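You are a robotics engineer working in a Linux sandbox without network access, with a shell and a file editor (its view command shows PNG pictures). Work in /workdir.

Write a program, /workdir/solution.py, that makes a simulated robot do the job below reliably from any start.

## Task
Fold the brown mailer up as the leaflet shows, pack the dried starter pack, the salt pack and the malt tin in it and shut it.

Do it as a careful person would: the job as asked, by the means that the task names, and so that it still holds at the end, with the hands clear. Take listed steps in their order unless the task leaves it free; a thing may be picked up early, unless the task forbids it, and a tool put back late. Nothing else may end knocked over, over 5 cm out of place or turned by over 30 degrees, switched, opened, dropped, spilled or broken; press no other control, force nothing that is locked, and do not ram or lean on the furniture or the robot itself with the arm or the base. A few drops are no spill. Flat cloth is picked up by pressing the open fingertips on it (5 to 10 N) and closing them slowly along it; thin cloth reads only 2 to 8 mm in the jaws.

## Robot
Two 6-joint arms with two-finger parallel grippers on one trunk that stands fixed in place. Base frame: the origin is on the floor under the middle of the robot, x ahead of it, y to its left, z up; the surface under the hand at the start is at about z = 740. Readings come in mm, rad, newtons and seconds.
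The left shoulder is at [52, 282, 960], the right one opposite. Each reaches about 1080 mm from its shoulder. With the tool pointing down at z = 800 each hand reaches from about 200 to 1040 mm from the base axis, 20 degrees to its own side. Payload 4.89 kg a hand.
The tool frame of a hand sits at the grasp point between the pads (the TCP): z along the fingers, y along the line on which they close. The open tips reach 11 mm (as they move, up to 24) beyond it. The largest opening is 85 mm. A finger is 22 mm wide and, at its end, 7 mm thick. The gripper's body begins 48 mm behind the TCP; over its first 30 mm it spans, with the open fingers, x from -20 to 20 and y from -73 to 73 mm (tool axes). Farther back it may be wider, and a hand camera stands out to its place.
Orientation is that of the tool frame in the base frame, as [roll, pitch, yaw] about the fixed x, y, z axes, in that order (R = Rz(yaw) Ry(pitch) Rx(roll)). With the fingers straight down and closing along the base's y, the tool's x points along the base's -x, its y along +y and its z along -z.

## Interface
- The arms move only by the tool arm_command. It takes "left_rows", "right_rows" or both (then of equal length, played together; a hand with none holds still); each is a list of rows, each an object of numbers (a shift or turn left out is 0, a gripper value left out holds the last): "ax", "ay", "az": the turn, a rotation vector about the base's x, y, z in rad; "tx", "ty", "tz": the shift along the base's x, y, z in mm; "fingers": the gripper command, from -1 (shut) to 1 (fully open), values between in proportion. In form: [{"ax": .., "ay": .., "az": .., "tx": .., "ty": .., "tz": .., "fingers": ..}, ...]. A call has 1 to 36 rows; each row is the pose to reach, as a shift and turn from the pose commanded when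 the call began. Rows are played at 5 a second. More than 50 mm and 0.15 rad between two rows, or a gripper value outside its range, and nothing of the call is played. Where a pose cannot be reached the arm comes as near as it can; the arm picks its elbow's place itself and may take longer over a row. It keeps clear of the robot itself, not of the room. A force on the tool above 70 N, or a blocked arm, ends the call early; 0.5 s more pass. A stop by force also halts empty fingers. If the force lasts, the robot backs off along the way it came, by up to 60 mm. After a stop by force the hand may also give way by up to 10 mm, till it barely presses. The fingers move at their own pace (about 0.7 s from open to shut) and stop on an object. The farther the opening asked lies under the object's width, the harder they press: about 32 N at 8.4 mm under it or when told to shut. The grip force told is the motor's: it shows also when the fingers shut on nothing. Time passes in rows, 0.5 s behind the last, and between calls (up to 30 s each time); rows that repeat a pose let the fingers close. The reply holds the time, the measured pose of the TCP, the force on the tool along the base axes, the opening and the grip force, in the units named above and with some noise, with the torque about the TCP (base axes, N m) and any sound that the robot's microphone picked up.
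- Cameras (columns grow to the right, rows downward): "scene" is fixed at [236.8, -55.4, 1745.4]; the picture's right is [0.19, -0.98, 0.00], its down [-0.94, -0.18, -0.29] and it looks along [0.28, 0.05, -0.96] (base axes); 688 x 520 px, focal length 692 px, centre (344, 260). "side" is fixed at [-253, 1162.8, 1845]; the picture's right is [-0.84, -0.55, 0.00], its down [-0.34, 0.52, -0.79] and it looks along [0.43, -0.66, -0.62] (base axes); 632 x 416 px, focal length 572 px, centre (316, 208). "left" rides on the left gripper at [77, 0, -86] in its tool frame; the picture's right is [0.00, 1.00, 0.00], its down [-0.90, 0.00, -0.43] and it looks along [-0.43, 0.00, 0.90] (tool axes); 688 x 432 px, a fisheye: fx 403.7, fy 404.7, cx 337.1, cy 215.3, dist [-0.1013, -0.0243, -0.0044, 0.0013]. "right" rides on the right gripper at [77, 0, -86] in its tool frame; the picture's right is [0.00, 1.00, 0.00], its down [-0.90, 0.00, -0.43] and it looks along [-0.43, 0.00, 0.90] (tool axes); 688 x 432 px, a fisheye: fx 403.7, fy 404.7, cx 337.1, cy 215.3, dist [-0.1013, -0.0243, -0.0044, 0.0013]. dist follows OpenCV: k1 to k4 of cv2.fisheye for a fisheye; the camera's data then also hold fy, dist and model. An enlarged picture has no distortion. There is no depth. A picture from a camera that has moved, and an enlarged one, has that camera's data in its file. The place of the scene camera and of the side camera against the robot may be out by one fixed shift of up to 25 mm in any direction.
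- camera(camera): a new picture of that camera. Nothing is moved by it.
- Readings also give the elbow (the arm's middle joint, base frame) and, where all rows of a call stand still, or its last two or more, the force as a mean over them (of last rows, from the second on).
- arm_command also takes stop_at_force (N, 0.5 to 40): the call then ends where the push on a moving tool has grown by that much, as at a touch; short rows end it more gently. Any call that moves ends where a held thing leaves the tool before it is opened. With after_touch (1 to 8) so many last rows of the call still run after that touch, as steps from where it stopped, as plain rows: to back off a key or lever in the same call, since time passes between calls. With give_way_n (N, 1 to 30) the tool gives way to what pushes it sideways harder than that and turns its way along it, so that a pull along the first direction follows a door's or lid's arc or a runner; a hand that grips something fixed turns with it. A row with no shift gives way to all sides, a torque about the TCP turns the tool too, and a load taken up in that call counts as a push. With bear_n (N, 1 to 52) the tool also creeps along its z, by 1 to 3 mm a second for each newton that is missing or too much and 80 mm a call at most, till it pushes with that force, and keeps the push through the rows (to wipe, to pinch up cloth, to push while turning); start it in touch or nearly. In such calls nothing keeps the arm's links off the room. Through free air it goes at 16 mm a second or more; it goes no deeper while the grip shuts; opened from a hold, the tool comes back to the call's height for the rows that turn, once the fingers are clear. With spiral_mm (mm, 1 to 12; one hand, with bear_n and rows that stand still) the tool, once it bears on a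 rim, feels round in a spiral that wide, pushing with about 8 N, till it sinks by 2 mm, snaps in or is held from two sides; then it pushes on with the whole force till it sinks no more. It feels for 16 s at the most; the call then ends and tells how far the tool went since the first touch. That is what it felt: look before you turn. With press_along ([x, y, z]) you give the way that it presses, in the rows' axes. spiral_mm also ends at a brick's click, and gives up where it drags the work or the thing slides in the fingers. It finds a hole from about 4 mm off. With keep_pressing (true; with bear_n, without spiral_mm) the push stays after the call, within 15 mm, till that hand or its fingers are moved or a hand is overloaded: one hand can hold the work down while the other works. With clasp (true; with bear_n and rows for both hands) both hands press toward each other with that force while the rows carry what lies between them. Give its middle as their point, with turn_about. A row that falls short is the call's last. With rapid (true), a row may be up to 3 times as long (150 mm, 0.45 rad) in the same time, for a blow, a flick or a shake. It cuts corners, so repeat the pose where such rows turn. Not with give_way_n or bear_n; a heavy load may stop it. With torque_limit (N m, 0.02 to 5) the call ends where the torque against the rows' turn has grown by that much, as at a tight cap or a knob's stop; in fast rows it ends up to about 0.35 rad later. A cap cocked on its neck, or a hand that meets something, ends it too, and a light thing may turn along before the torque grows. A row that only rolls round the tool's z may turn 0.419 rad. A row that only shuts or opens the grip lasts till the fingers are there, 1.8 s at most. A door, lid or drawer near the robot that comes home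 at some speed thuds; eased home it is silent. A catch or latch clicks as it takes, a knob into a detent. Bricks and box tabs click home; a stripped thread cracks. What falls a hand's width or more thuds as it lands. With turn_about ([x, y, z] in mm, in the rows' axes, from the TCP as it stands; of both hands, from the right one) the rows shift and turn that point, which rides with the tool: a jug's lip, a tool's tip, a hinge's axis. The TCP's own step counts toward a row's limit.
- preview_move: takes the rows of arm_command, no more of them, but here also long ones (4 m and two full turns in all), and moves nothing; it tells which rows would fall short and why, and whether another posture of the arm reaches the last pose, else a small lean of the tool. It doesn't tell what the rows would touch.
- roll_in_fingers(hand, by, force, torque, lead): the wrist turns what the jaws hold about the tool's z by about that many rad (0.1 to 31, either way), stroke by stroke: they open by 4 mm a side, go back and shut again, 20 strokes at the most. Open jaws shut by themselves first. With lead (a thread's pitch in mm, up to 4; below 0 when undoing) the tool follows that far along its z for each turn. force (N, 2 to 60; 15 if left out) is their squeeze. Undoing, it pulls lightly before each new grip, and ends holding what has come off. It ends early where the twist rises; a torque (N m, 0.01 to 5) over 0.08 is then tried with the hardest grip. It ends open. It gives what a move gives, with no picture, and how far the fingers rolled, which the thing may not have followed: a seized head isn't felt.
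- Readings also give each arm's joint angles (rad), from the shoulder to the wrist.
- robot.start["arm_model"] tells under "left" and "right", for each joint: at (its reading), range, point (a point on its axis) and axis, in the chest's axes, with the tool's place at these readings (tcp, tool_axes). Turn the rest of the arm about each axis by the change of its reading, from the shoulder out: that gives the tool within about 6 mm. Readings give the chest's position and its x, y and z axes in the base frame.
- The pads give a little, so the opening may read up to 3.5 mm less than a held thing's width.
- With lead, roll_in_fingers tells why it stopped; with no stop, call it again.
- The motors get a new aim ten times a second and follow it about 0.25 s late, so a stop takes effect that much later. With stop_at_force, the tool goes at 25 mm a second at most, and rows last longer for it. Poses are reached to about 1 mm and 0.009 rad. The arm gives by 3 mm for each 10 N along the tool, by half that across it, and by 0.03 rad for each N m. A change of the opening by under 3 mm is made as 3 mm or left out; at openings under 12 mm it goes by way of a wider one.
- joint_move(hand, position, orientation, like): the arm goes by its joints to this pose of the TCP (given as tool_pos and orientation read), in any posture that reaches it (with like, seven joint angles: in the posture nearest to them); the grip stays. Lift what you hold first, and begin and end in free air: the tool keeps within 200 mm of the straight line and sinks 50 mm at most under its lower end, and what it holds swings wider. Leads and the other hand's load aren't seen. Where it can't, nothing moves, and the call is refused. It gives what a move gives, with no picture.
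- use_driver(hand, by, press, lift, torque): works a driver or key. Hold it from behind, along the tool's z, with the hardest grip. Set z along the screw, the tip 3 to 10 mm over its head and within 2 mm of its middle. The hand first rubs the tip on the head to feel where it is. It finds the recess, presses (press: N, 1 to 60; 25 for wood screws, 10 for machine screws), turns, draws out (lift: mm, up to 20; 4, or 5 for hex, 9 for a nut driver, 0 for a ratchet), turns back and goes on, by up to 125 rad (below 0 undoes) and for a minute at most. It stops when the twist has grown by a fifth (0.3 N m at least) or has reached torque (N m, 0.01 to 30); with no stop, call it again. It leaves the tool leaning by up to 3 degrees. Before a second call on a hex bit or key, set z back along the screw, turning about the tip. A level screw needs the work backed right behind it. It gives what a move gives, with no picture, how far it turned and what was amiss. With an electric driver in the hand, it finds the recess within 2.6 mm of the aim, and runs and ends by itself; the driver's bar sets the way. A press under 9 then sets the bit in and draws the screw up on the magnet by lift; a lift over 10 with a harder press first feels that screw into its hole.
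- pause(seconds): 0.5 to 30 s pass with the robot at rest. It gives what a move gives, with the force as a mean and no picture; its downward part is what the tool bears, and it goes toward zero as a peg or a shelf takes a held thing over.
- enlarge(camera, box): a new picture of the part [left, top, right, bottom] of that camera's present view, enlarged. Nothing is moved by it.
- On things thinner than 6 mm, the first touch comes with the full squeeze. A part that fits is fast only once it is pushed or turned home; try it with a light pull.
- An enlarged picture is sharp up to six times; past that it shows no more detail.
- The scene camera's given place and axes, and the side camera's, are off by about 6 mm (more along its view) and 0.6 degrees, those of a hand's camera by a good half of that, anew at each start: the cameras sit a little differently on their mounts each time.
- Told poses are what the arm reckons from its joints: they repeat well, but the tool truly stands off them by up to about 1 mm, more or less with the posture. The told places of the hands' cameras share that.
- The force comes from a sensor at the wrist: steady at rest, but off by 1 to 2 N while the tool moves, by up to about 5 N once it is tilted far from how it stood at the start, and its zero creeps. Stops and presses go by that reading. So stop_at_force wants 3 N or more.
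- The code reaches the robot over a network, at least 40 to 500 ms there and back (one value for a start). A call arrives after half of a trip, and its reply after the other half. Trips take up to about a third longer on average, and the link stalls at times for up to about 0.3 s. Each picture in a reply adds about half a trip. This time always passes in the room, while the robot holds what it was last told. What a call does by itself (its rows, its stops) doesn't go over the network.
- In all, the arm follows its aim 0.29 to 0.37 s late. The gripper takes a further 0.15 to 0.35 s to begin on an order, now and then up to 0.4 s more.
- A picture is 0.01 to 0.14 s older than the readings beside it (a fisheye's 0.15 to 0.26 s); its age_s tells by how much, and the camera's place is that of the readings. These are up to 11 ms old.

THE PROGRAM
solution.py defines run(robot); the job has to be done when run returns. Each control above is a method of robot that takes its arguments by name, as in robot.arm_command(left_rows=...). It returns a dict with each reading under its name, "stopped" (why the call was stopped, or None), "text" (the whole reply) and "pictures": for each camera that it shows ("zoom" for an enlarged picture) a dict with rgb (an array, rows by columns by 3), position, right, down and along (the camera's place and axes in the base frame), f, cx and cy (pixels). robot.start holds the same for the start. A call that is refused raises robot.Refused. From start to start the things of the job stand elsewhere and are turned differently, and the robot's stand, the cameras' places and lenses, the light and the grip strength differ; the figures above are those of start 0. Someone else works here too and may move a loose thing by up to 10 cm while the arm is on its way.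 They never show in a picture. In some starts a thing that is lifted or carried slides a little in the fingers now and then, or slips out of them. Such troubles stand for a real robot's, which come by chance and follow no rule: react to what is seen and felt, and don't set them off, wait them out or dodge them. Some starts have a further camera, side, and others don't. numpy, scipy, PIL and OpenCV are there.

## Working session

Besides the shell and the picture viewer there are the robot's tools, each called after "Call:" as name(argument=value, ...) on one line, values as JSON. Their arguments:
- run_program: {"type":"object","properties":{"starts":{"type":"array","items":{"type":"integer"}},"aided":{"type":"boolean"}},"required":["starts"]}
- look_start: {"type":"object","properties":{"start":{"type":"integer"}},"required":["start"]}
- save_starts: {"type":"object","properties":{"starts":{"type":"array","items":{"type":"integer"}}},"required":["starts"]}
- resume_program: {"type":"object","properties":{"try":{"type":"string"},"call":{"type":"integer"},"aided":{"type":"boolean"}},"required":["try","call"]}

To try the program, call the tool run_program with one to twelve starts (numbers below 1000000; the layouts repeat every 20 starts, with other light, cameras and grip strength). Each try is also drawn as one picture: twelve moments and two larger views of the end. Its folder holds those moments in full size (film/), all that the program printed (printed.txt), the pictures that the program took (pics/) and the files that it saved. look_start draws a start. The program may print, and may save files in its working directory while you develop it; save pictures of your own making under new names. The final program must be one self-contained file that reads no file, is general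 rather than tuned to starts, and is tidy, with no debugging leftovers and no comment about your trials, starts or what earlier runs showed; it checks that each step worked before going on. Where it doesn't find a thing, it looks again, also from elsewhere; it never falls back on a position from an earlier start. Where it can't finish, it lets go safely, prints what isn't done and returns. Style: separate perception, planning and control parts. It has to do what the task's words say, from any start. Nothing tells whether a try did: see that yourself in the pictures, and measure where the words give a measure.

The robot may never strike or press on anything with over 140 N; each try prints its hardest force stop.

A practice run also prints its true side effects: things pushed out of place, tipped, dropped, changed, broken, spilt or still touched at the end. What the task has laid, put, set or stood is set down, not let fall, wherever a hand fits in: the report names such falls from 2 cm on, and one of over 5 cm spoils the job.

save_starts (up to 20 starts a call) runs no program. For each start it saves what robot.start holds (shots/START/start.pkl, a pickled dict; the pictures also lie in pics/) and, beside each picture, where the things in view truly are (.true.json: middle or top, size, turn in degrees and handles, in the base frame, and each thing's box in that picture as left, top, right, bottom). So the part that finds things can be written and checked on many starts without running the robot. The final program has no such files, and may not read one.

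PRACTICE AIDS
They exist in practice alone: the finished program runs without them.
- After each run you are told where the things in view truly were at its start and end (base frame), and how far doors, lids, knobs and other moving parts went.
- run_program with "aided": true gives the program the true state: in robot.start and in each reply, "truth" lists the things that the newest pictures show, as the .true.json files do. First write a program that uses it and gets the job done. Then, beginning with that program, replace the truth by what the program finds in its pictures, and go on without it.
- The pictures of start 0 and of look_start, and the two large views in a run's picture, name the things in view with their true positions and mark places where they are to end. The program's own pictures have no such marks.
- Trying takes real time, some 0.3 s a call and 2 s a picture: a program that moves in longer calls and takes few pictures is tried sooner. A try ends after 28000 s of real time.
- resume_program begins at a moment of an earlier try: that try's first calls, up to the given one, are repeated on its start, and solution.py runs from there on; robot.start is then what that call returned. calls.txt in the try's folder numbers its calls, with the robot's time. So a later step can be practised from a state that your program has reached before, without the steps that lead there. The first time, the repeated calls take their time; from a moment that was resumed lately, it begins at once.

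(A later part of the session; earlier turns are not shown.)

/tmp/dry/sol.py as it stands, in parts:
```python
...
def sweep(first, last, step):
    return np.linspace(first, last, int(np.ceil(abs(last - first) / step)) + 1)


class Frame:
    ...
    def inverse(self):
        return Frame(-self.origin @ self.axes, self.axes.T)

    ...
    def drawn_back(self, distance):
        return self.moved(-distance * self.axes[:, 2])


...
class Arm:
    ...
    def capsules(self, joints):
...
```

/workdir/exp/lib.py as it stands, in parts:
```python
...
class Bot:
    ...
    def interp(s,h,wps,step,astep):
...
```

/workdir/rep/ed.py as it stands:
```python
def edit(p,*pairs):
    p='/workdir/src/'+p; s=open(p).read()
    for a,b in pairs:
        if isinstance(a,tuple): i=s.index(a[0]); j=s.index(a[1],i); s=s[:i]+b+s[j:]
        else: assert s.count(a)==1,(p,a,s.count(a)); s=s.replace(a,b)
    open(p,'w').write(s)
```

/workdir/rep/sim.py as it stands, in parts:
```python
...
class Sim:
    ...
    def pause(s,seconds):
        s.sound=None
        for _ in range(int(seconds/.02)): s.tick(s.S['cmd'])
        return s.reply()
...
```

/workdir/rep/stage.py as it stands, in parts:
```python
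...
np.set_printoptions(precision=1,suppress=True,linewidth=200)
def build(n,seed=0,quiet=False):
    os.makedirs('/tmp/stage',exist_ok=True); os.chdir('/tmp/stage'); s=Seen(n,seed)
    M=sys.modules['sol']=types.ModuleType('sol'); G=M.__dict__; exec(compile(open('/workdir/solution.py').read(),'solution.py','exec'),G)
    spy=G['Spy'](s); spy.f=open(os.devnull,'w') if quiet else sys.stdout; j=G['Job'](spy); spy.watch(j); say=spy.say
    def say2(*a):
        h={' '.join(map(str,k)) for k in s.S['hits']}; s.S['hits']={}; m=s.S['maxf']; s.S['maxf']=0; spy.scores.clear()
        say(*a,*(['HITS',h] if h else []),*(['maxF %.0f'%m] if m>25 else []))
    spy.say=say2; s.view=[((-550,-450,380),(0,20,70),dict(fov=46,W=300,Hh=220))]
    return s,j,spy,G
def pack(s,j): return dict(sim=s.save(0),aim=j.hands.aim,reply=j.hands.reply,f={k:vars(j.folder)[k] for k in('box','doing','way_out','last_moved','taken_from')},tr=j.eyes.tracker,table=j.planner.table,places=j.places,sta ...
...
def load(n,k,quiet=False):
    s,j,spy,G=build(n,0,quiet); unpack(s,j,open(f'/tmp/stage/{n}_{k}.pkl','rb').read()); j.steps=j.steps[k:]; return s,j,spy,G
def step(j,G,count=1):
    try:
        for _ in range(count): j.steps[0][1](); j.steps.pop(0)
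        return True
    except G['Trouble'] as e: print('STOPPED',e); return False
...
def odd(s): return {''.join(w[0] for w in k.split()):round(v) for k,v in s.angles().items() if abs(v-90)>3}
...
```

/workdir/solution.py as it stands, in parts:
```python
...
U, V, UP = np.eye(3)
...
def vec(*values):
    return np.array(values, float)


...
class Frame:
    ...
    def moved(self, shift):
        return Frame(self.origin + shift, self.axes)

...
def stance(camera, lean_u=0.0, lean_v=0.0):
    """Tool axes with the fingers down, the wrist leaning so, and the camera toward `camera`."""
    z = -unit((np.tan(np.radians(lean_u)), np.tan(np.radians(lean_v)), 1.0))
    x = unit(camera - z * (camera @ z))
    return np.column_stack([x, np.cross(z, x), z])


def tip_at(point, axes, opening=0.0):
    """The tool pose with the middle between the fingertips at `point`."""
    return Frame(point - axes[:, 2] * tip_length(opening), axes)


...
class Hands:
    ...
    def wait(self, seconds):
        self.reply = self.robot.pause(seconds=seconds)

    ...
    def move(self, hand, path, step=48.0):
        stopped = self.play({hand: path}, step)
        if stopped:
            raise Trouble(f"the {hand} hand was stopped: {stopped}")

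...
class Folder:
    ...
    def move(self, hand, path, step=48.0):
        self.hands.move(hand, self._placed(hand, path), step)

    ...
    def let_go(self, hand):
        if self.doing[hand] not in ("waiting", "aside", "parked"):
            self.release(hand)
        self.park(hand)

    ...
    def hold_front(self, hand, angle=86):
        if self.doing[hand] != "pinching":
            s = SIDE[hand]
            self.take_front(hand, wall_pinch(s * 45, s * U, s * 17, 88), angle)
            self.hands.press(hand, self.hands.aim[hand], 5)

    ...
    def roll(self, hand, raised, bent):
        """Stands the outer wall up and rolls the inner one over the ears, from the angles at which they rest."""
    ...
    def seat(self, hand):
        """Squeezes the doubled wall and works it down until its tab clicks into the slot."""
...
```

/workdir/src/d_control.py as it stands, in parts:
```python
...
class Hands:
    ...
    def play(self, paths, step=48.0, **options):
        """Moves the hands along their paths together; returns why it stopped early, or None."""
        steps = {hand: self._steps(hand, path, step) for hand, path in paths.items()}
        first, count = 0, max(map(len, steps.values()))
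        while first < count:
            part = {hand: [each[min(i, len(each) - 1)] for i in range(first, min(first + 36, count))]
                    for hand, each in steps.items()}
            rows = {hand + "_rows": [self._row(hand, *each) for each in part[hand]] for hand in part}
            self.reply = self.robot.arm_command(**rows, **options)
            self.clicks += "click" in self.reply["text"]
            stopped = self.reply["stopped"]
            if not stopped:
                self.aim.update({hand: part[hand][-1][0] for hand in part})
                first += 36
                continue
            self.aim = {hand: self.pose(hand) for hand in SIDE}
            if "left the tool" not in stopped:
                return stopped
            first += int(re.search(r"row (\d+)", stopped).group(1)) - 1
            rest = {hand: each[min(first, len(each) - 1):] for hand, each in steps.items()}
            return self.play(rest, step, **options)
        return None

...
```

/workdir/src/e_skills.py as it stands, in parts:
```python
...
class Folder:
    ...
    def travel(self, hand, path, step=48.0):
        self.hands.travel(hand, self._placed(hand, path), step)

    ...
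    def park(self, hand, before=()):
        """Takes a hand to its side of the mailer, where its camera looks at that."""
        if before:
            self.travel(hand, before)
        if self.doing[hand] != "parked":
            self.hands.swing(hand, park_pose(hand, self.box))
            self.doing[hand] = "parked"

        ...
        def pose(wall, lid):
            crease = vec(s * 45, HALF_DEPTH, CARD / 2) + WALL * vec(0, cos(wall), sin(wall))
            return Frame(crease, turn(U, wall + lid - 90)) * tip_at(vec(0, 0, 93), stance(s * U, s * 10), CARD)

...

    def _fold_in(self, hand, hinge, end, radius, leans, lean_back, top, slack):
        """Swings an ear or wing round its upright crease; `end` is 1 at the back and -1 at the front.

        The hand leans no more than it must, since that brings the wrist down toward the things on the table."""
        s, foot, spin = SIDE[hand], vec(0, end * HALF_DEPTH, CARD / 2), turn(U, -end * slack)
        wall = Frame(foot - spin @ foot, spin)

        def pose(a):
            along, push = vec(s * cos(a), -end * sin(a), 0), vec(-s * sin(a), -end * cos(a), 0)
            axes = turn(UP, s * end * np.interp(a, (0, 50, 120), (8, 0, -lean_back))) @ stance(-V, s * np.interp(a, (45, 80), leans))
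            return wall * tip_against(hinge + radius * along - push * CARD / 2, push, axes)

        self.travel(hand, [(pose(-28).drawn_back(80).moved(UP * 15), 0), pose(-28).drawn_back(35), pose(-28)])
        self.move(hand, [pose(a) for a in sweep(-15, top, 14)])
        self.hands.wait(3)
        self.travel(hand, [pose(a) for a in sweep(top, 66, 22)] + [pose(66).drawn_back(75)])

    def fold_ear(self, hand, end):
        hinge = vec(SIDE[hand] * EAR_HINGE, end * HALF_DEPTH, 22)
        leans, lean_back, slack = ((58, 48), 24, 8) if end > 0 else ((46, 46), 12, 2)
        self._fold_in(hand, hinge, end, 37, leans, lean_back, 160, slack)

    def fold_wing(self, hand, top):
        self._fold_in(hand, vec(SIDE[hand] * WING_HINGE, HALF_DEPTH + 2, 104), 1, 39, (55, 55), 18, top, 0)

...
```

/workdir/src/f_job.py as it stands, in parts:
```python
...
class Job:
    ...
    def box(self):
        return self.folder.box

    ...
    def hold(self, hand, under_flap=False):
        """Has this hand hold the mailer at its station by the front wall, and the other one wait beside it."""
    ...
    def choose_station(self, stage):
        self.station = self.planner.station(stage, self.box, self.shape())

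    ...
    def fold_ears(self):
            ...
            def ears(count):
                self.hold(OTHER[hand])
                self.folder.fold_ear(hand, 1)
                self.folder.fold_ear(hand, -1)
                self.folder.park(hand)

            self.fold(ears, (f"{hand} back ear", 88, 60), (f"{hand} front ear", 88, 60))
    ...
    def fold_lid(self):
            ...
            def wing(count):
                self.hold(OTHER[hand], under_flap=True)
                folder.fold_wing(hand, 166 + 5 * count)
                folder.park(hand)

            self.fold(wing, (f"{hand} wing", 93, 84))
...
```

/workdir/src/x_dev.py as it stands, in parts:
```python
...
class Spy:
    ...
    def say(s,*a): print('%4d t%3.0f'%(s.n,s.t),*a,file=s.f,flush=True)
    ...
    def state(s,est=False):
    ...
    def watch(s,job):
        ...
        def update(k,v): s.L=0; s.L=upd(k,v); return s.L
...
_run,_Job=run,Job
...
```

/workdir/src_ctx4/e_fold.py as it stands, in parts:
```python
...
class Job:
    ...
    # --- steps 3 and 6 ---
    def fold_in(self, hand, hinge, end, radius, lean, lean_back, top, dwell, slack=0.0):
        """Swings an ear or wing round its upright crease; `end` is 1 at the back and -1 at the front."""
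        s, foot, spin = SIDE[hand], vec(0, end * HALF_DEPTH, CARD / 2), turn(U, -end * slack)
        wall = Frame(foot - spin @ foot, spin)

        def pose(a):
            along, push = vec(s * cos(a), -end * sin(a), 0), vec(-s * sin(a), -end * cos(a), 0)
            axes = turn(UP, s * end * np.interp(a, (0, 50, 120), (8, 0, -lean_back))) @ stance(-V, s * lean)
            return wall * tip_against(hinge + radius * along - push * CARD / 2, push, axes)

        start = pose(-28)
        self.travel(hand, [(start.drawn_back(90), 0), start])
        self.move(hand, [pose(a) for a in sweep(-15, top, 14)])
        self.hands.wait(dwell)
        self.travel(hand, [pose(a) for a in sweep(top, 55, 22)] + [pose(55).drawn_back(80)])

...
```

```bash
cd /workdir; PYTHONPATH=rep python3 - <<'E'
from ed import edit
edit('e_skills.py',
('radius, leans, lean_back','radius, lean, lean_back'),('s * np.interp(a, (45, 80), leans))','s * lean)'),
('''[pose(a) for a in sweep(top, 66, 22)] + [pose(66).drawn_back(75)])''','''[pose(a) for a in sweep(top, 55, 22)] + [pose(55).drawn_back(45)])'''),
('''leans, lean_back, slack = ((58, 48), 24, 8) if end > 0 else ((46, 46), 12, 2)
        self._fold_in(hand, hinge, end, 37, leans,''','''lean, lean_back, slack = (58, 24, 8) if end > 0 else (46, 12, 2)
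        self._fold_in(hand, hinge, end, 37, lean,'''),('(55, 55), 18','55, 18'))
E
./mk src/x_dev.py; export OMP_NUM_THREADS=1 OPENBLAS_NUM_THREADS=1; sed -i "s/    spy.say=say2; s.view/    track=s.track\n    def tr(aim):\n        track(aim); g=jargap(j.hands.arms['right'].capsules(s.S['q']['right']))\n        if g<45: s.S['hits'].setdefault(('JAR',int(g\/\/10*10)),0)\n    s.track=tr; spy.say=say2; s.view/" rep/stage.py; sed -i "s/^def build(n/def jargap(c):\n    a,b,r=c; P=a[4:8,None]+(b-a)[4:8,None]*np.linspace(0,1,8)[:,None]; d=np.hypot(np.maximum(0,np.abs(P[...,0]-450)-75),P[...,1]+340)\n    return (np.hypot(np.maximum(0,d-42),np.maximum(0,P[...,2]-860))-r[4:8,None]).min()\ndef build(n/" rep/stage.py
cat > /tmp/s1.py <<'E'
from stage import *
s,j,spy,G=load(5,2); step(j,G,2); pickle.dump(pack(s,j),open('/tmp/stage/5_4.pkl','wb')); print(odd(s))
E
cat > /tmp/s2.py <<'E'
from stage import *
s,j,spy,G=load(17,5); step(j,G,3); print(odd(s))
E
./r /tmp/s1.py > /tmp/o1.txt 2>&1 & ./r /tmp/s2.py > /tmp/o2.txt 2>&1; wait; cat /tmp/o1.txt /tmp/o2.txt | grep -E "HITS|fold|scoop|raise|^\{|rror|STOP" | sed -E 's/err\([^)]*\)//; s/[LR]\[[^]]*\] w[-0-9.]*//g' | cut -c1-200
```

```text
  20 t240   fold_ear left  lbe=82   
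  24 t251   fold_ear left  lfe=88   
  44 t279   fold_ear right  rbe=83   HITS {'JAR 10', 'JAR 40', 'JAR 30'} 
  48 t290   fold_ear right  rfe=88   HITS {'JAR 30'} 
  55 t300   scoop right  row=21 rwt=6 riw=5   HITS {'right cpl right inner wall', 'right spr right inner wall'} 
  58 t310   raise_side right  row=46 rwt=0 riw=0   
  77 t333   scoop left  low=15 lwt=5 liw=5   
  80 t343   raise_side left  low=46 lwt=0 liw=0   
{'bw': 76, 'l': 6, 'tf': 0, 'lbe': 82, 'llw': 0, 'low': 46, 'lwt': 0, 'liw': 0, 'rbe': 83, 'rlw': 0, 'row': 46, 'rwt': 0, 'riw': 0}
  89 t556   fold_flap   tf=53   HITS {'left spr left lid wing'} 
  95 t568   fold_wing left  llw=93   HITS {'right palm tuck flap'} 
 114 t595   fold_wing right  rlw=93   HITS {'left palm tuck flap'} 
{'fw': 87, 'rwt': 87, 'riw': 93}
```

```bash
cd /workdir; export OMP_NUM_THREADS=1 OPENBLAS_NUM_THREADS=1; cat > /tmp/s1.py <<'E'
from stage import *
s,j,spy,G=load(5,2,True); j.choose_station('sides'); j.hold('left'); d=pickle.dumps(pack(s,j)); F=j.folder; vec=G['vec']; print(odd(s))
tr=s.track; n=[0]
def t(aim):
    tr(aim); n[0]+=1; A=j.hands.arms['right']; c=A.capsules(s.S['q']['right']); g=jargap(c); P=F.box.inverse()*G['Frame'](*aim['right'])
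    if n[0]%3==0 and n[0]<90: print(n[0],'gap %.0f'%g,c[1][4],'tcp',P.origin,'z',P.axes[:,2]*10,'x',P.axes[:,0]*10)
s.track=t; F.fold_ear('right',1)
E
./r /tmp/s1.py 2>&1 | cut -c1-200
```

```text
{'bw': 75, 'l': 6, 'tf': 0, 'lbe': 0, 'lfe': -3, 'llw': 0, 'low': 0, 'lwt': 0, 'liw': 0, 'rbe': 0, 'rfe': -3, 'rlw': 0, 'row': 0, 'rwt': 0, 'riw': 0}
3 gap 165 [ 473.1 -256.2 1064.4] tcp [243.8  27.7 161.7] z [-6.6 -1.2 -7.4] x [ 5.9 -6.9 -4.2]
6 gap 108 [ 521.  -256.5 1006.9] tcp [223.9  65.3 123.7] z [-7.5 -1.9 -6.3] x [ 3.7 -9.1 -1.8]
9 gap 43 [ 556.6 -257.   935. ] tcp [204.1 102.9  85.8] z [-8.4 -1.9 -5.1] x [ 1.4 -9.8  1.4]
12 gap 59 [ 561.4 -193.5  862.6] tcp [136.9  87.7  30.1] z [-8.4 -1.9 -5.1] x [ 1.4 -9.8  1.4]
15 gap 41 [ 531.9 -206.2  862.7] tcp [149.3  63.5  33.5] z [-8.4 -1.6 -5.1] x [ 1.1 -9.8  1.4]
18 gap 49 [ 492.8 -197.7  852.8] tcp [142.   33.7  37.7] z [-8.5 -0.6 -5.3] x [-0.1 -9.9  1.4]
21 gap 90 [ 454.4 -157.6  843.4] tcp [115.4  14.2  40.4] z [-8.2  1.4 -5.5] x [-2.5 -9.6  1.3]
24 gap 131 [ 441.8 -115.6  842. ] tcp [89.7 15.5 40.2] z [-7.7  2.7 -5.7] x [-4.1 -9.   1.3]
27 gap 142 [ 451.7 -103.7  840.6] tcp [78.1 24.4 39. ] z [-7.7  2.7 -5.7] x [-4.1 -9.   1.3]
30 gap 96 [ 451.5 -151.9  843. ] tcp [111.9  13.4  40.5] z [-8.1  1.6 -5.6] x [-2.8 -9.5  1.3]
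33 gap 17 [ 478.8 -234.1  881.5] tcp [178.8  34.   61.7] z [-8.5 -0.5 -5.3] x [-0.3 -9.9  1.4]
```

```bash
cd /workdir; PYTHONPATH=rep python3 - <<'E'
from ed import edit
edit('e_skills.py',
('''        self.travel(hand, [pose(a) for a in sweep(top, 55, 22)] + [pose(55).drawn_back(45)])''','''        self.park(hand, [pose(a) for a in sweep(top, 55, 22)] + [pose(55).drawn_back(18)])'''))
edit('f_job.py',('''                self.folder.fold_ear(hand, -1)
                self.folder.park(hand)
''','''                self.folder.fold_ear(hand, -1)
'''),('''                folder.fold_wing(hand, 166 + 5 * count)
                folder.park(hand)
''','''                folder.fold_wing(hand, 166 + 5 * count)
'''))
E
./mk src/x_dev.py; export OMP_NUM_THREADS=1 OPENBLAS_NUM_THREADS=1
cat > /tmp/s1.py <<'E'
from stage import *
s,j,spy,G=load(5,2); step(j,G,2); pickle.dump(pack(s,j),open('/tmp/stage/5_4.pkl','wb')); print(odd(s))
E
cat > /tmp/s2.py <<'E'
from stage import *
s,j,spy,G=load(17,6); step(j,G,1); print(odd(s))
E
./r /tmp/s1.py > /tmp/o1.txt 2>&1 & ./r /tmp/s2.py > /tmp/o2.txt 2>&1; wait; cat /tmp/o1.txt /tmp/o2.txt | grep -E "HITS|fold|scoop|raise|^\{|rror|STOP" | sed -E 's/err\([^)]*\)//; s/[LR]\[[^]]*\] w[-0-9.]*//g' | cut -c1-200; grep -n "arm_model" -r src_ctx4/x_aid.py exp/e9.py | cut -c1-150; python3 -c "
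import pickle,numpy as np
for n in (19,39):
    s=pickle.load(open(f'/workdir/shots/{n}/start.pkl','rb')); print(s['chest position'],s['arm_model']['left']['tcp'])"
```

```text
  21 t243   fold_ear left  lbe=82   
  26 t257   fold_ear left  lfe=88   
  46 t286   fold_ear right  rbe=83   HITS {'JAR 30', 'JAR 40'} 
  51 t301   fold_ear right  rfe=88   
  57 t308   scoop right  row=21 rwt=6 riw=5   HITS {'right spr right inner wall', 'right cpl right inner wall'} 
  60 t318   raise_side right  row=46 rwt=0 riw=0   
  79 t341   scoop left  low=15 lwt=5 liw=5   HITS {'left spr left inner wall'} 
  82 t351   raise_side left  low=46 lwt=0 liw=0   
{'bw': 76, 'l': 6, 'tf': 0, 'lbe': 82, 'llw': 0, 'low': 46, 'lwt': 0, 'liw': 0, 'rbe': 83, 'rlw': 0, 'row': 46, 'rwt': 0, 'riw': 0}
  29 t553   fold_flap   tf=53   HITS {'left spr left lid wing'} 
  36 t567   fold_wing left  llw=93   HITS {'right palm tuck flap'} 
  55 t594   fold_wing right  rlw=93   HITS {'left palm tuck flap'} 
{'bw': 86, 'l': 6, 'tf': 53, 'rlw': 93, 'rwt': 86, 'riw': 93}
src_ctx4/x_aid.py:15:        s.j.hands.reply={**s.j.hands.reply,'truth':r.get('truth',[])}; s.log.append(dict(tag=tag,cam=cam,ang=dict(s.ang),reply={k
exp/e9.py:2:    a.shot('left'); a.locate(); a.rep('start'); W=(166,3) if 'arm_model' in robot.start or 'chest axes' in robot.start else (175,6)
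[0.0, 0.0, 960.1] [581.3, 240.3, 119.5]Traceback (most recent call last):
  File "<string>", line 4, in <module>
    s=pickle.load(open(f'/workdir/shots/{n}/start.pkl','rb')); print(s['chest position'],s['arm_model']['left']['tcp'])
                  ~~~~^^^^^^^^^^^^^^^^^^^^^^^^^^^^^^^^^^^^^^
FileNotFoundError: [Errno 2] No such file or directory: '/workdir/shots/39/start.pkl'
```

```bash
cd /workdir; cat > rep/res.py <<'E'
"""res.py rundir call exp.py: builds solution.py for a resume at that call (a look's last picture); exp.py defines exp(j,spy)."""
import sys,pickle,numpy as np,subprocess
d,n,exp=sys.argv[1],int(sys.argv[2]),sys.argv[3]; lay=int(d.split('start')[1])%20
st=pickle.load(open(f'/workdir/shots/{lay}/start.pkl','rb')); S=pickle.load(open(d+'/saved.pkl','rb')); state=[s for s in S if s['n']>n][0]['state']
L=lambda x:{k:L(v) for k,v in x.items()} if isinstance(x,dict) else np.array(x).tolist()
open('/tmp/x_res.py','w').write(f'''
INJ={L({k:st[k] for k in('arm_model','chest position','chest axes')})!r}
STATE={state.round(3).tolist()!r}
{open(exp).read()}
def run(robot):
    spy=Spy(robot); r=robot.pause(seconds=0.5); spy.start={{**r,**INJ}}; j=_Job(spy); spy.watch(j); k=j.eyes.tracker; k.state[:]=STATE; k.covariance[22:,22:]*=0.05; j.folder.box=k.frame; j.station=k.frame
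    try: exp(j,spy)
    except Exception: spy.say(traceback.format_exc()[-400:])
    finally: pickle.dump(spy.saved,open('saved.pkl','wb')); spy.say('end',spy.state(True))
''')
subprocess.run(['/workdir/mk','src/x_dev.py','/tmp/x_res.py'])
E
cat > exp/s1.py <<'E'
def exp(j,spy):
    F,H=j.folder,j.hands; F.doing.update(left='pinching',right='parked'); F.roll('right',44,0)
    try: F.seat('right')
    except Trouble: pass
    pinch=tip_at(vec(90,-4,24),stance(-V,0,-10),10); spy.say('two hands'); print('two hands',file=spy.g)
    F.move('right',[(pinch,0)]*8); F.let_go('left'); F.hold_front('left',82)
    for dz in (-5,-10,-15): F.move('right',[pinch.moved(UP*dz)]*2,step=3)
    F.move('right',[(pinch.moved(-UP*4),26)]*6); H.wait(1)
E
python3 rep/res.py runs/030_start59 212 exp/s1.py; python3 -c "exec(open('solution.py').read())"
```

```text
(no output)
```

Call:
resume_program(try="030_start59", call=212, aided=true)

```text
start 59: the program ran to its end; ended at 515 s after 30 calls; force stops 0; side effects: parcel front is still touched; parcel right inner is still touched; picture: runs/031_start59/film.png
truly, at the start (base frame, mm): brown mailer middle [297.0, 175.0, 741.0], turned -90.0 degrees; dried starter pack middle [323.0, -165.0, 748.0], turned 4.0 degrees; brown mailer inside top [301.0, 175.0, 743.0], turned -90.0 degrees; salt pack middle [487.0, -152.0, 748.0], turned -68.0 degrees; malt tin middle [515.0, -10.0, 748.0], turned 152.0 degrees; leaflet middle [743.0, 99.0, 873.0], turned -96.0 degrees; brown mailer tuck flap middle [536.0, 176.0, 741.0], turned to -0.0 degrees (shut 90.0, open 0.0); brown mailer left lid wing middle [459.0, 280.0, 741.0], turned to 0.0 degrees (shut 90.0, open 0.0); brown mailer lid middle [460.0, 175.0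, 741.0], turned to -0.0 degrees (shut 90.0, open 0.0); leaflet middle [704.0, -390.0, 873.0], turned -90.0 degrees; lid disc middle [490.0, -260.0, 750.0], turned -90.0 degrees; brown mailer left back ear middle [377.0, 288.0, 741.0], turned to 0.0 degrees (shut 90.0, open 0.0); brown mailer back wall middle [379.0, 175.0, 741.0], turned to -0.0 degrees (shut 90.0, open 0.0); brown mailer right lid wing middle [460.0, 71.0, 741.0], turned to 0.0 degrees (shut 90.0, open 0.0); jar seal middle [395.0, -250.0, 745.0], turned -90.0 degrees; raisin jar middle [425.0, -390.0, 799.0], turned -90.0 degrees
truly, at the end (base frame, mm): brown mailer middle [472.0, 288.0, 742.0], turned -90.0 degrees; dried starter pack middle [323.0, -165.0, 748.0], turned 4.0 degrees; brown mailer inside top [476.0, 288.0, 743.0], turned -90.0 degrees; salt pack middle [487.0, -152.0, 748.0], turned -68.0 degrees; malt tin middle [515.0, -10.0, 748.0], turned 152.0 degrees; brown mailer right inner wall middle [471.0, 207.0, 777.0], turned to 105.4 degrees (shut 90.0, open 0.0); brown mailer right outer wall middle [471.0, 194.0, 772.0], turned to 89.2 degrees (shut 90.0, open 0.0); brown mailer right wall top middle [471.0, 197.0, 804.0], turned to 62.4 degrees (shut 90.0, open 0.0); brown mailer right front ear middle [441.0, 198.0, 772.0], turned to 89.4 degrees (shut 90.0, open 0.0); brown mailer right back ear middle [502.0, 198.0, 772.0], turned to 89.4 degrees (shut 90.0, open 0.0); brown mailer left front ear middle [442.0, 379.0, 772.0], turned to 88.4 degrees (shut 90.0, open 0.0); brown mailer front wall middle [419.0, 288.0, 772.0], turned to 87.3 degrees (shut 90.0, open 0.0); brown mailer left outer wall middle [472.0, 404.0, 763.0], turned to 43.7 degrees (shut 90.0, open 0.0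); brown mailer right lid wing middle [526.0, 184.0, 852.0], turned to 0.8 degrees (shut 90.0, open 0.0); brown mailer left back ear middle [503.0, 380.0, 772.0], turned to 84.7 degrees (shut 90.0, open 0.0); brown mailer left wall top middle [473.0, 428.0, 786.0], turned to 1.2 degrees (shut 90.0, open 0.0)
truly, parts that move: brown mailer tuck flap turns from 90 (shut) to 0 (open) degrees: -0 at the start, -0.5 to 1.5 on the way, -0.5 at the end; brown mailer left lid wing turns from 90 (shut) to 0 (open) degrees: 0 at the start, 0 to 0.5 on the way, 0.4 at the end; brown mailer lid turns from 90 (shut) to 0 (open) degrees: -0 at the start, -0.4 to 12.4 on the way, 1.4 at the end; brown mailer left back ear turns from 90 (shut) to 0 (open) degrees: 0 at the start, -1.1 to 149.8 on the way, 84.7 at the end; brown mailer back wall turns from 90 (shut) to 0 (open) degrees: -0 at the start, -0.2 to 88.2 on the way, 87.9 at the end; brown mailer right lid wing turns from 90 (shut) to 0 (open) degrees: 0 at the start, 0 to 1 on the way, 0.8 at the end; brown mailer right back ear turns from 90 (shut) to 0 (open) degrees: 0 at the start, -3.2 to 150.3 on the way, 89.4 at the end; brown mailer left outer wall turns from 90 (shut) to 0 (open) degrees: -0 at the start, -0 to 90.4 on the way, 43.7 at the end
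```

```bash
cd /workdir; sed -E "s/arm_command//; s/ (llw|rlw|lbe|lfe|low|lwt|liw|tf|lid|rbe)=-?[0-9]+//g; s/\.0//g; s/\('l', \[[^]]*\], /L/; s/\('r', /R/" runs/031_start59/all.txt | cut -c1-150; ./lg 031 59
```

```text
1 t448  L[2, 0, 8], 2.8) R[463, 27, 797], [1, -1, -0], 52) riw=1 rwt=1 row=43 bw=88
2 t456  L[2, 1, 7], 2.8) R[464, 200, 794], [1, 1, 2], 52) rwt=75 row=90 riw=63 rfe=90 fw=81 bw=88
3 t457  L[2, 1, 8], 2.8) R[464, 193, 791], [1, 1, 1], 52.4) rwt=77 row=90 riw=75 rfe=89 fw=82 bw=88
4 t460  L[1, 2, 7], 2.8) R[463, 197, 788], [1, -2, 1], 9.2) riw=112 rwt=68 row=90 rfe=90 fw=82 bw=88
5 t462  L[2, 3, 6], 2.8) R[463, 198, 788], [-6, -10, 32], 9.2) riw=111 row=90 rwt=69 rfe=90 fw=82 bw=88
6 t466  L[1, 2, 7], 2.8) R[463, 198, 784], [0, 2, 0], 26) riw=102 row=89 rwt=65 rfe=89 fw=81 bw=88
7 t469  L[2, 2, 7], 2.8) R[463, 198, 787], [0, -3, -0], 9.2) riw=114 row=90 rwt=66 rfe=90 fw=81 bw=88
8 t472  L[2, 4, 5], 2.8) R[463, 198, 787], [-7, -13, 34], 9.2) riw=113 row=90 rwt=67 rfe=90 fw=81 bw=88
9 t476  L[2, 2, 7], 2.8) R[463, 198, 784], [2, 1, -0], 26) riw=103 row=89 rwt=65 rfe=89 fw=81 bw=88
10 t479  L[2, 3, 7], 2.8) R[463, 198, 788], [0, -3, -0], 9.2) riw=114 row=90 rwt=65 rfe=90 fw=81 bw=88
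11 t482  L[2, 4, 5], 3.2) R[463, 198, 785], [-5, -11, 37], 9.2) riw=112 row=90 rwt=68 rfe=90 fw=81 bw=88
12 t486  L[2, 1, 7], 2.8) R[463, 198, 784], [1, 1, -1], 26) riw=104 row=89 rwt=63 rfe=89 fw=81 bw=88
two hands
13 t489  L[2, 2, 7], 2.8) R[463, 198, 787], [0, -3, -0], 9.2) riw=115 row=90 rwt=65 rfe=90 fw=81 bw=88
14 t491  L[2, 1, -0], 32) R[464, 198, 788], [1, 0, 0], 9.2) riw=115 row=90 rwt=65 rfe=90 fw=81 bw=88
15 t492  L[2, 1, -1], 32) R[464, 198, 788], [1, 0, 0], 9.2) riw=115 row=90 rwt=65 rfe=90 fw=81 bw=88
16 t494  L[1, 0, 1], 32) R[464, 198, 788], [1, -1, -0], 9.2) riw=115 row=90 rwt=65 rfe=90 fw=81 bw=88
17 t497  L[2, 1, 0], 56) R[464, 198, 788], [1, -0, -0], 9.2) riw=115 row=90 rwt=65 rfe=90 fw=81 bw=88
18 t499  L[2, 1, 0], 56) R[464, 198, 788], [1, -0, -1], 9.2) riw=115 row=90 rwt=65 rfe=90 fw=81
19 t502  L[1, -0, -1], 3.2) R[463, 198, 788], [2, 1, 0], 9.2) riw=115 row=90 rwt=65 rfe=90 fw=87
20 t504  L[1, -0, -1], 3.2) R[463, 198, 788], [2, 1, 0], 9.2) riw=115 row=90 rwt=65 rfe=90 fw=87
21 t505  L[1, 0, 1], 2.8) R[463, 198, 787], [1, 1, 0], 9.2) riw=115 row=90 rwt=64 rfe=90 fw=87
22 t506  L[1, 1, 3], 2.8) R[463, 198, 787], [1, 1, 0], 9.2) riw=115 row=90 rwt=64 rfe=90 fw=87
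23 t506  L[0, 0, 7], 2.8) R[463, 198, 787], [2, 1, 0], 9.2) riw=115 row=90 rwt=64 rfe=90 fw=87
24 t508  L[1, 1, 3], 2.8) R[463, 198, 787], [2, 0, 0], 9.2) riw=115 row=90 rwt=64 rfe=90 fw=87
25 t509  L[1, 1, 3], 2.8) R[464, 198, 787], [-0, -2, 8], 9.2) riw=115 row=90 rwt=64 rfe=90 fw=87
26 t510  L[3, 0, 0], 2.8) R[464, 198, 787], [-2, -5, 19], 9.2) riw=115 row=90 rwt=64 rfe=90 fw=87
27 t511  L[1, 3, 5], 2.8) R[464, 198, 787], [-3, -7, 28], 9.2) riw=115 row=90 rwt=65 rfe=90 fw=87
28 t513  L[1, 0, 3], 2.8) R[464, 198, 784], [0, 1, 0], 26.4) riw=105 row=89 rwt=62 rfe=89 fw=87
29 t515 pause L[1, -0, 3], 2.8) R[463, 198, 784], [1, 1, 0], 26.4) riw=105 row=89 rwt=62 rfe=89 fw=87
   3 t457   roll right err(-0.9 0.4 0.0) rwt=77 row=90 riw=75 rfe=89 rbe=89 fw=82 bw=88 L[-0.9  2.   7.7] w2.8 R[-0.9  0.9  0.7] w52.4  
  12 t486 !! seat the right tab did not click into its slot err(-1.1 -0.2 -0.2) riw=104 rwt=63 L[-1.4  1.9  6.8] w2.8 R[-0.9  1.  -0.9] w26.0 
  12 t486 two hands 
  24 t508   hold_front left err(0.2 -0.4 -0.1) riw=115 lfe=88 fw=87 low=44 lbe=85 L[-0.7  0.9  3.3] w2.8 R[-0.5  1.5  0.1] w9.2  
  29 t515 end err(-0.2 -0.1 0.0) riw=105 [riw~1/105] [row~42/89] [rwt~1/62] [fw~81/87] 
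```

```bash
cd /workdir; wc -l src/*.py; ls runs | tail -20
```

```text
  182 src/a_geometry.py
  372 src/b_vision.py
  117 src/c_arms.py
  167 src/c_plan.py
  108 src/d_control.py
  440 src/e_skills.py
  342 src/f_job.py
   84 src/x_dev.py
 1812 total
026_start28
026_start34
026_start38
027_start22
027_start23
027_start36
027_start39
027_start58
028_start39
029_start39
030_start37
030_start42
030_start43
030_start45
030_start46
030_start54
030_start59
030_start78
031_start59
sol_030.py
```

```bash
cd /workdir; cat src/a_geometry.py
```

```text
import re
from itertools import product

import cv2
import numpy as np
from scipy import ndimage, sparse
from scipy.sparse.csgraph import dijkstra
from scipy.spatial.transform import Rotation

# ======================================================================================
# Geometry: small helpers, the gripper and the mailer (mm and degrees throughout)
# ======================================================================================

U, V, UP = np.eye(3)
SIDE = {"left": -1, "right": 1}
OTHER = {"left": "right", "right": "left"}


class Trouble(Exception):
    """A step could not be done."""


def vec(*values):
    return np.array(values, float)


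def unit(v):
    return np.asarray(v, float) / np.linalg.norm(v)


def sin(degrees):
    return np.sin(np.radians(degrees))


def cos(degrees):
    return np.cos(np.radians(degrees))


def wrap(degrees, period=360.0):
    return (degrees + period / 2) % period - period / 2


def turn(axis, degrees):
    return Rotation.from_rotvec(unit(axis) * np.radians(degrees)).as_matrix()


def blend(first, last, part):
    """The orientation that lies so far on the way from one to the other."""
    return Rotation.from_rotvec(Rotation.from_matrix(last @ first.T).as_rotvec() * part).as_matrix() @ first


def sweep(first, last, step):
    return np.linspace(first, last, int(np.ceil(abs(last - first) / step)) + 1)


class Frame:
    """A place and an orientation."""

    def __init__(self, origin, axes):
        self.origin, self.axes = np.asarray(origin, float), np.asarray(axes, float)

    @classmethod
    def level(cls, x, y, z, yaw):
        return cls((x, y, z), turn(UP, yaw))

    @property
    def yaw(self):
        return np.degrees(np.arctan2(self.axes[1, 0], self.axes[0, 0]))

    def __mul__(self, other):
        return Frame(self.world(other.origin), self.axes @ other.axes)

    def inverse(self):
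        return Frame(-self.origin @ self.axes, self.axes.T)

    def world(self, points):
        return np.asarray(points) @ self.axes.T + self.origin

    def local(self, points):
        return (np.asarray(points) - self.origin) @ self.axes

    def moved(self, shift):
        return Frame(self.origin + shift, self.axes)

    def drawn_back(self, distance):
        return self.moved(-distance * self.axes[:, 2])


PAD_HALF_WIDTH, PAD_THICKNESS = 11.0, 6.7


def tip_length(opening):
    """How far the fingertips reach beyond the TCP at this opening."""
    return np.sqrt(57.5 ** 2 - (opening / 2 - 5.5) ** 2) - 33.0


def stance(camera, lean_u=0.0, lean_v=0.0):
    """Tool axes with the fingers down, the wrist leaning so, and the camera toward `camera`."""
    z = -unit((np.tan(np.radians(lean_u)), np.tan(np.radians(lean_v)), 1.0))
    x = unit(camera - z * (camera @ z))
    return np.column_stack([x, np.cross(z, x), z])


def tip_at(point, axes, opening=0.0):
    """The tool pose with the middle between the fingertips at `point`."""
    return Frame(point - axes[:, 2] * tip_length(opening), axes)


def tip_against(point, push, axes, opening=0.0):
    """The tool pose whose fingertips, moving along `push`, just reach `point`."""
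    reach = PAD_HALF_WIDTH * abs(axes[:, 0] @ push) + (opening / 2 + PAD_THICKNESS) * abs(axes[:, 1] @ push)
    return tip_at(point - reach * push, axes, opening)


# The mailer's frame lies on the table under the middle of its base: u runs along the base to the
# right, v across it toward the lid. Outlines are those of the flat blank.
CARD = 3.0
HALF_DEPTH, HALF_LENGTH, EAR_HINGE, WING_HINGE, WALL, LID = 51.6, 93.4, 90.0, 82.0, 61.0, 99.6


def both_halves(half):
    return half + [(-u, v) for u, v in half[::-1]]


def describe_mailer():
    """For each panel: the one it hangs on, a point of its crease, the way out from there, its outline."""
    panels = {
        "base": (None, (0, 0), V, both_halves([(93.4, -51.6), (93.4, 51.6)])),
        "front": ("base", (0, -51.6), -V, both_halves([(5, -103), (12, -112.6), (90, -112.6), (90, -51.6)])),
        "back": ("base", (0, 51.6), V, both_halves([(90, 51.6), (90, 112.6)])),
        "lid": ("back", (0, 112.6), V, both_halves([(82, 112.6), (82, 212.2)])),
        "flap": ("lid", (0, 212.2), V, both_halves([(77.5, 212.2), (77.5, 244.5), (74.6, 255.5), (66.5, 263.6), (55.5, 266.5)])),
    }
    ear = [(90, 54.5), (137.5, 54.5), (137.5, 94), (112, 110), (90, 110)]
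    wing = [(82, 114.5), (92, 115.5), (108, 123), (124, 139), (134, 157), (134, 187), (82, 206)]
    for hand, s in SIDE.items():
        for name, parent, hinge, outline in (
                ("back ear", "back", 90, ear),
                ("front ear", "front", 90, [(u, -v) for u, v in ear]),
                ("wing", "lid", 82, wing),
                ("outer", "base", 93.4, [(93.4, -53), (154.4, -53), (154.4, 53), (93.4, 53)]),
                ("top", hand + " outer", 154.4, [(154.4, -49), (161.3, -49), (161.3, 49), (154.4, 49)]),
                ("inner", hand + " top", 161.3, [(161.3, -49), (220.3, -46), (220.3, 46), (161.3, 49)])):
            panels[f"{hand} {name}"] = (parent, (s * hinge, 0), s * U, [(s * u, v) for u, v in outline])
    return panels


def dotted(outline, spacing=6.0):
    """Points all round an outline, its corners among them."""
    corners = np.array(outline, float)
    return np.vstack([np.linspace(a, b, int(np.linalg.norm(b - a) / spacing) + 1, endpoint=False)
                      for a, b in zip(corners, np.roll(corners, -1, axis=0))])


PANELS = describe_mailer()
CREASES = list(PANELS)[1:]
FLAT_FACES = {name: [np.insert(dotted(panel[3]), 2, z, axis=1) for z in (0, CARD)] for name, panel in PANELS.items()}


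def mailer_faces(angles):
    """The outlines of both faces of every panel, with the creases bent by these angles."""
    frames = {"base": Frame(np.zeros(3), np.eye(3))}
    for name, angle in zip(CREASES, angles):
        parent, hinge, out, _ = PANELS[name]
        hinge, spin = vec(*hinge, CARD / 2), turn(vec(out[1], -out[0], 0), angle)
        frames[name] = frames[parent] * Frame(hinge - spin @ hinge, spin)
    return [frames[name].world(face) for name in PANELS for face in FLAT_FACES[name]]


# The things to pack: width and length (a round one has none), and their common height.
THINGS = {"malt tin": (46.0, None), "dried starter pack": (45.0, 70.0), "salt pack": (40.0, 65.0)}
THING_HEIGHT = 17.0


def thing_outline(name, z):
    """A thing's outline at this height, its width along x."""
    width, length = THINGS[name]
    if length:
        outline = dotted(both_halves([(width / 2, -length / 2), (width / 2, length / 2)]))
    else:
        outline = width / 2 * np.c_[cos(np.arange(0, 360, 15)), sin(np.arange(0, 360, 15))]
    return np.insert(outline, 2, z, axis=1)
```

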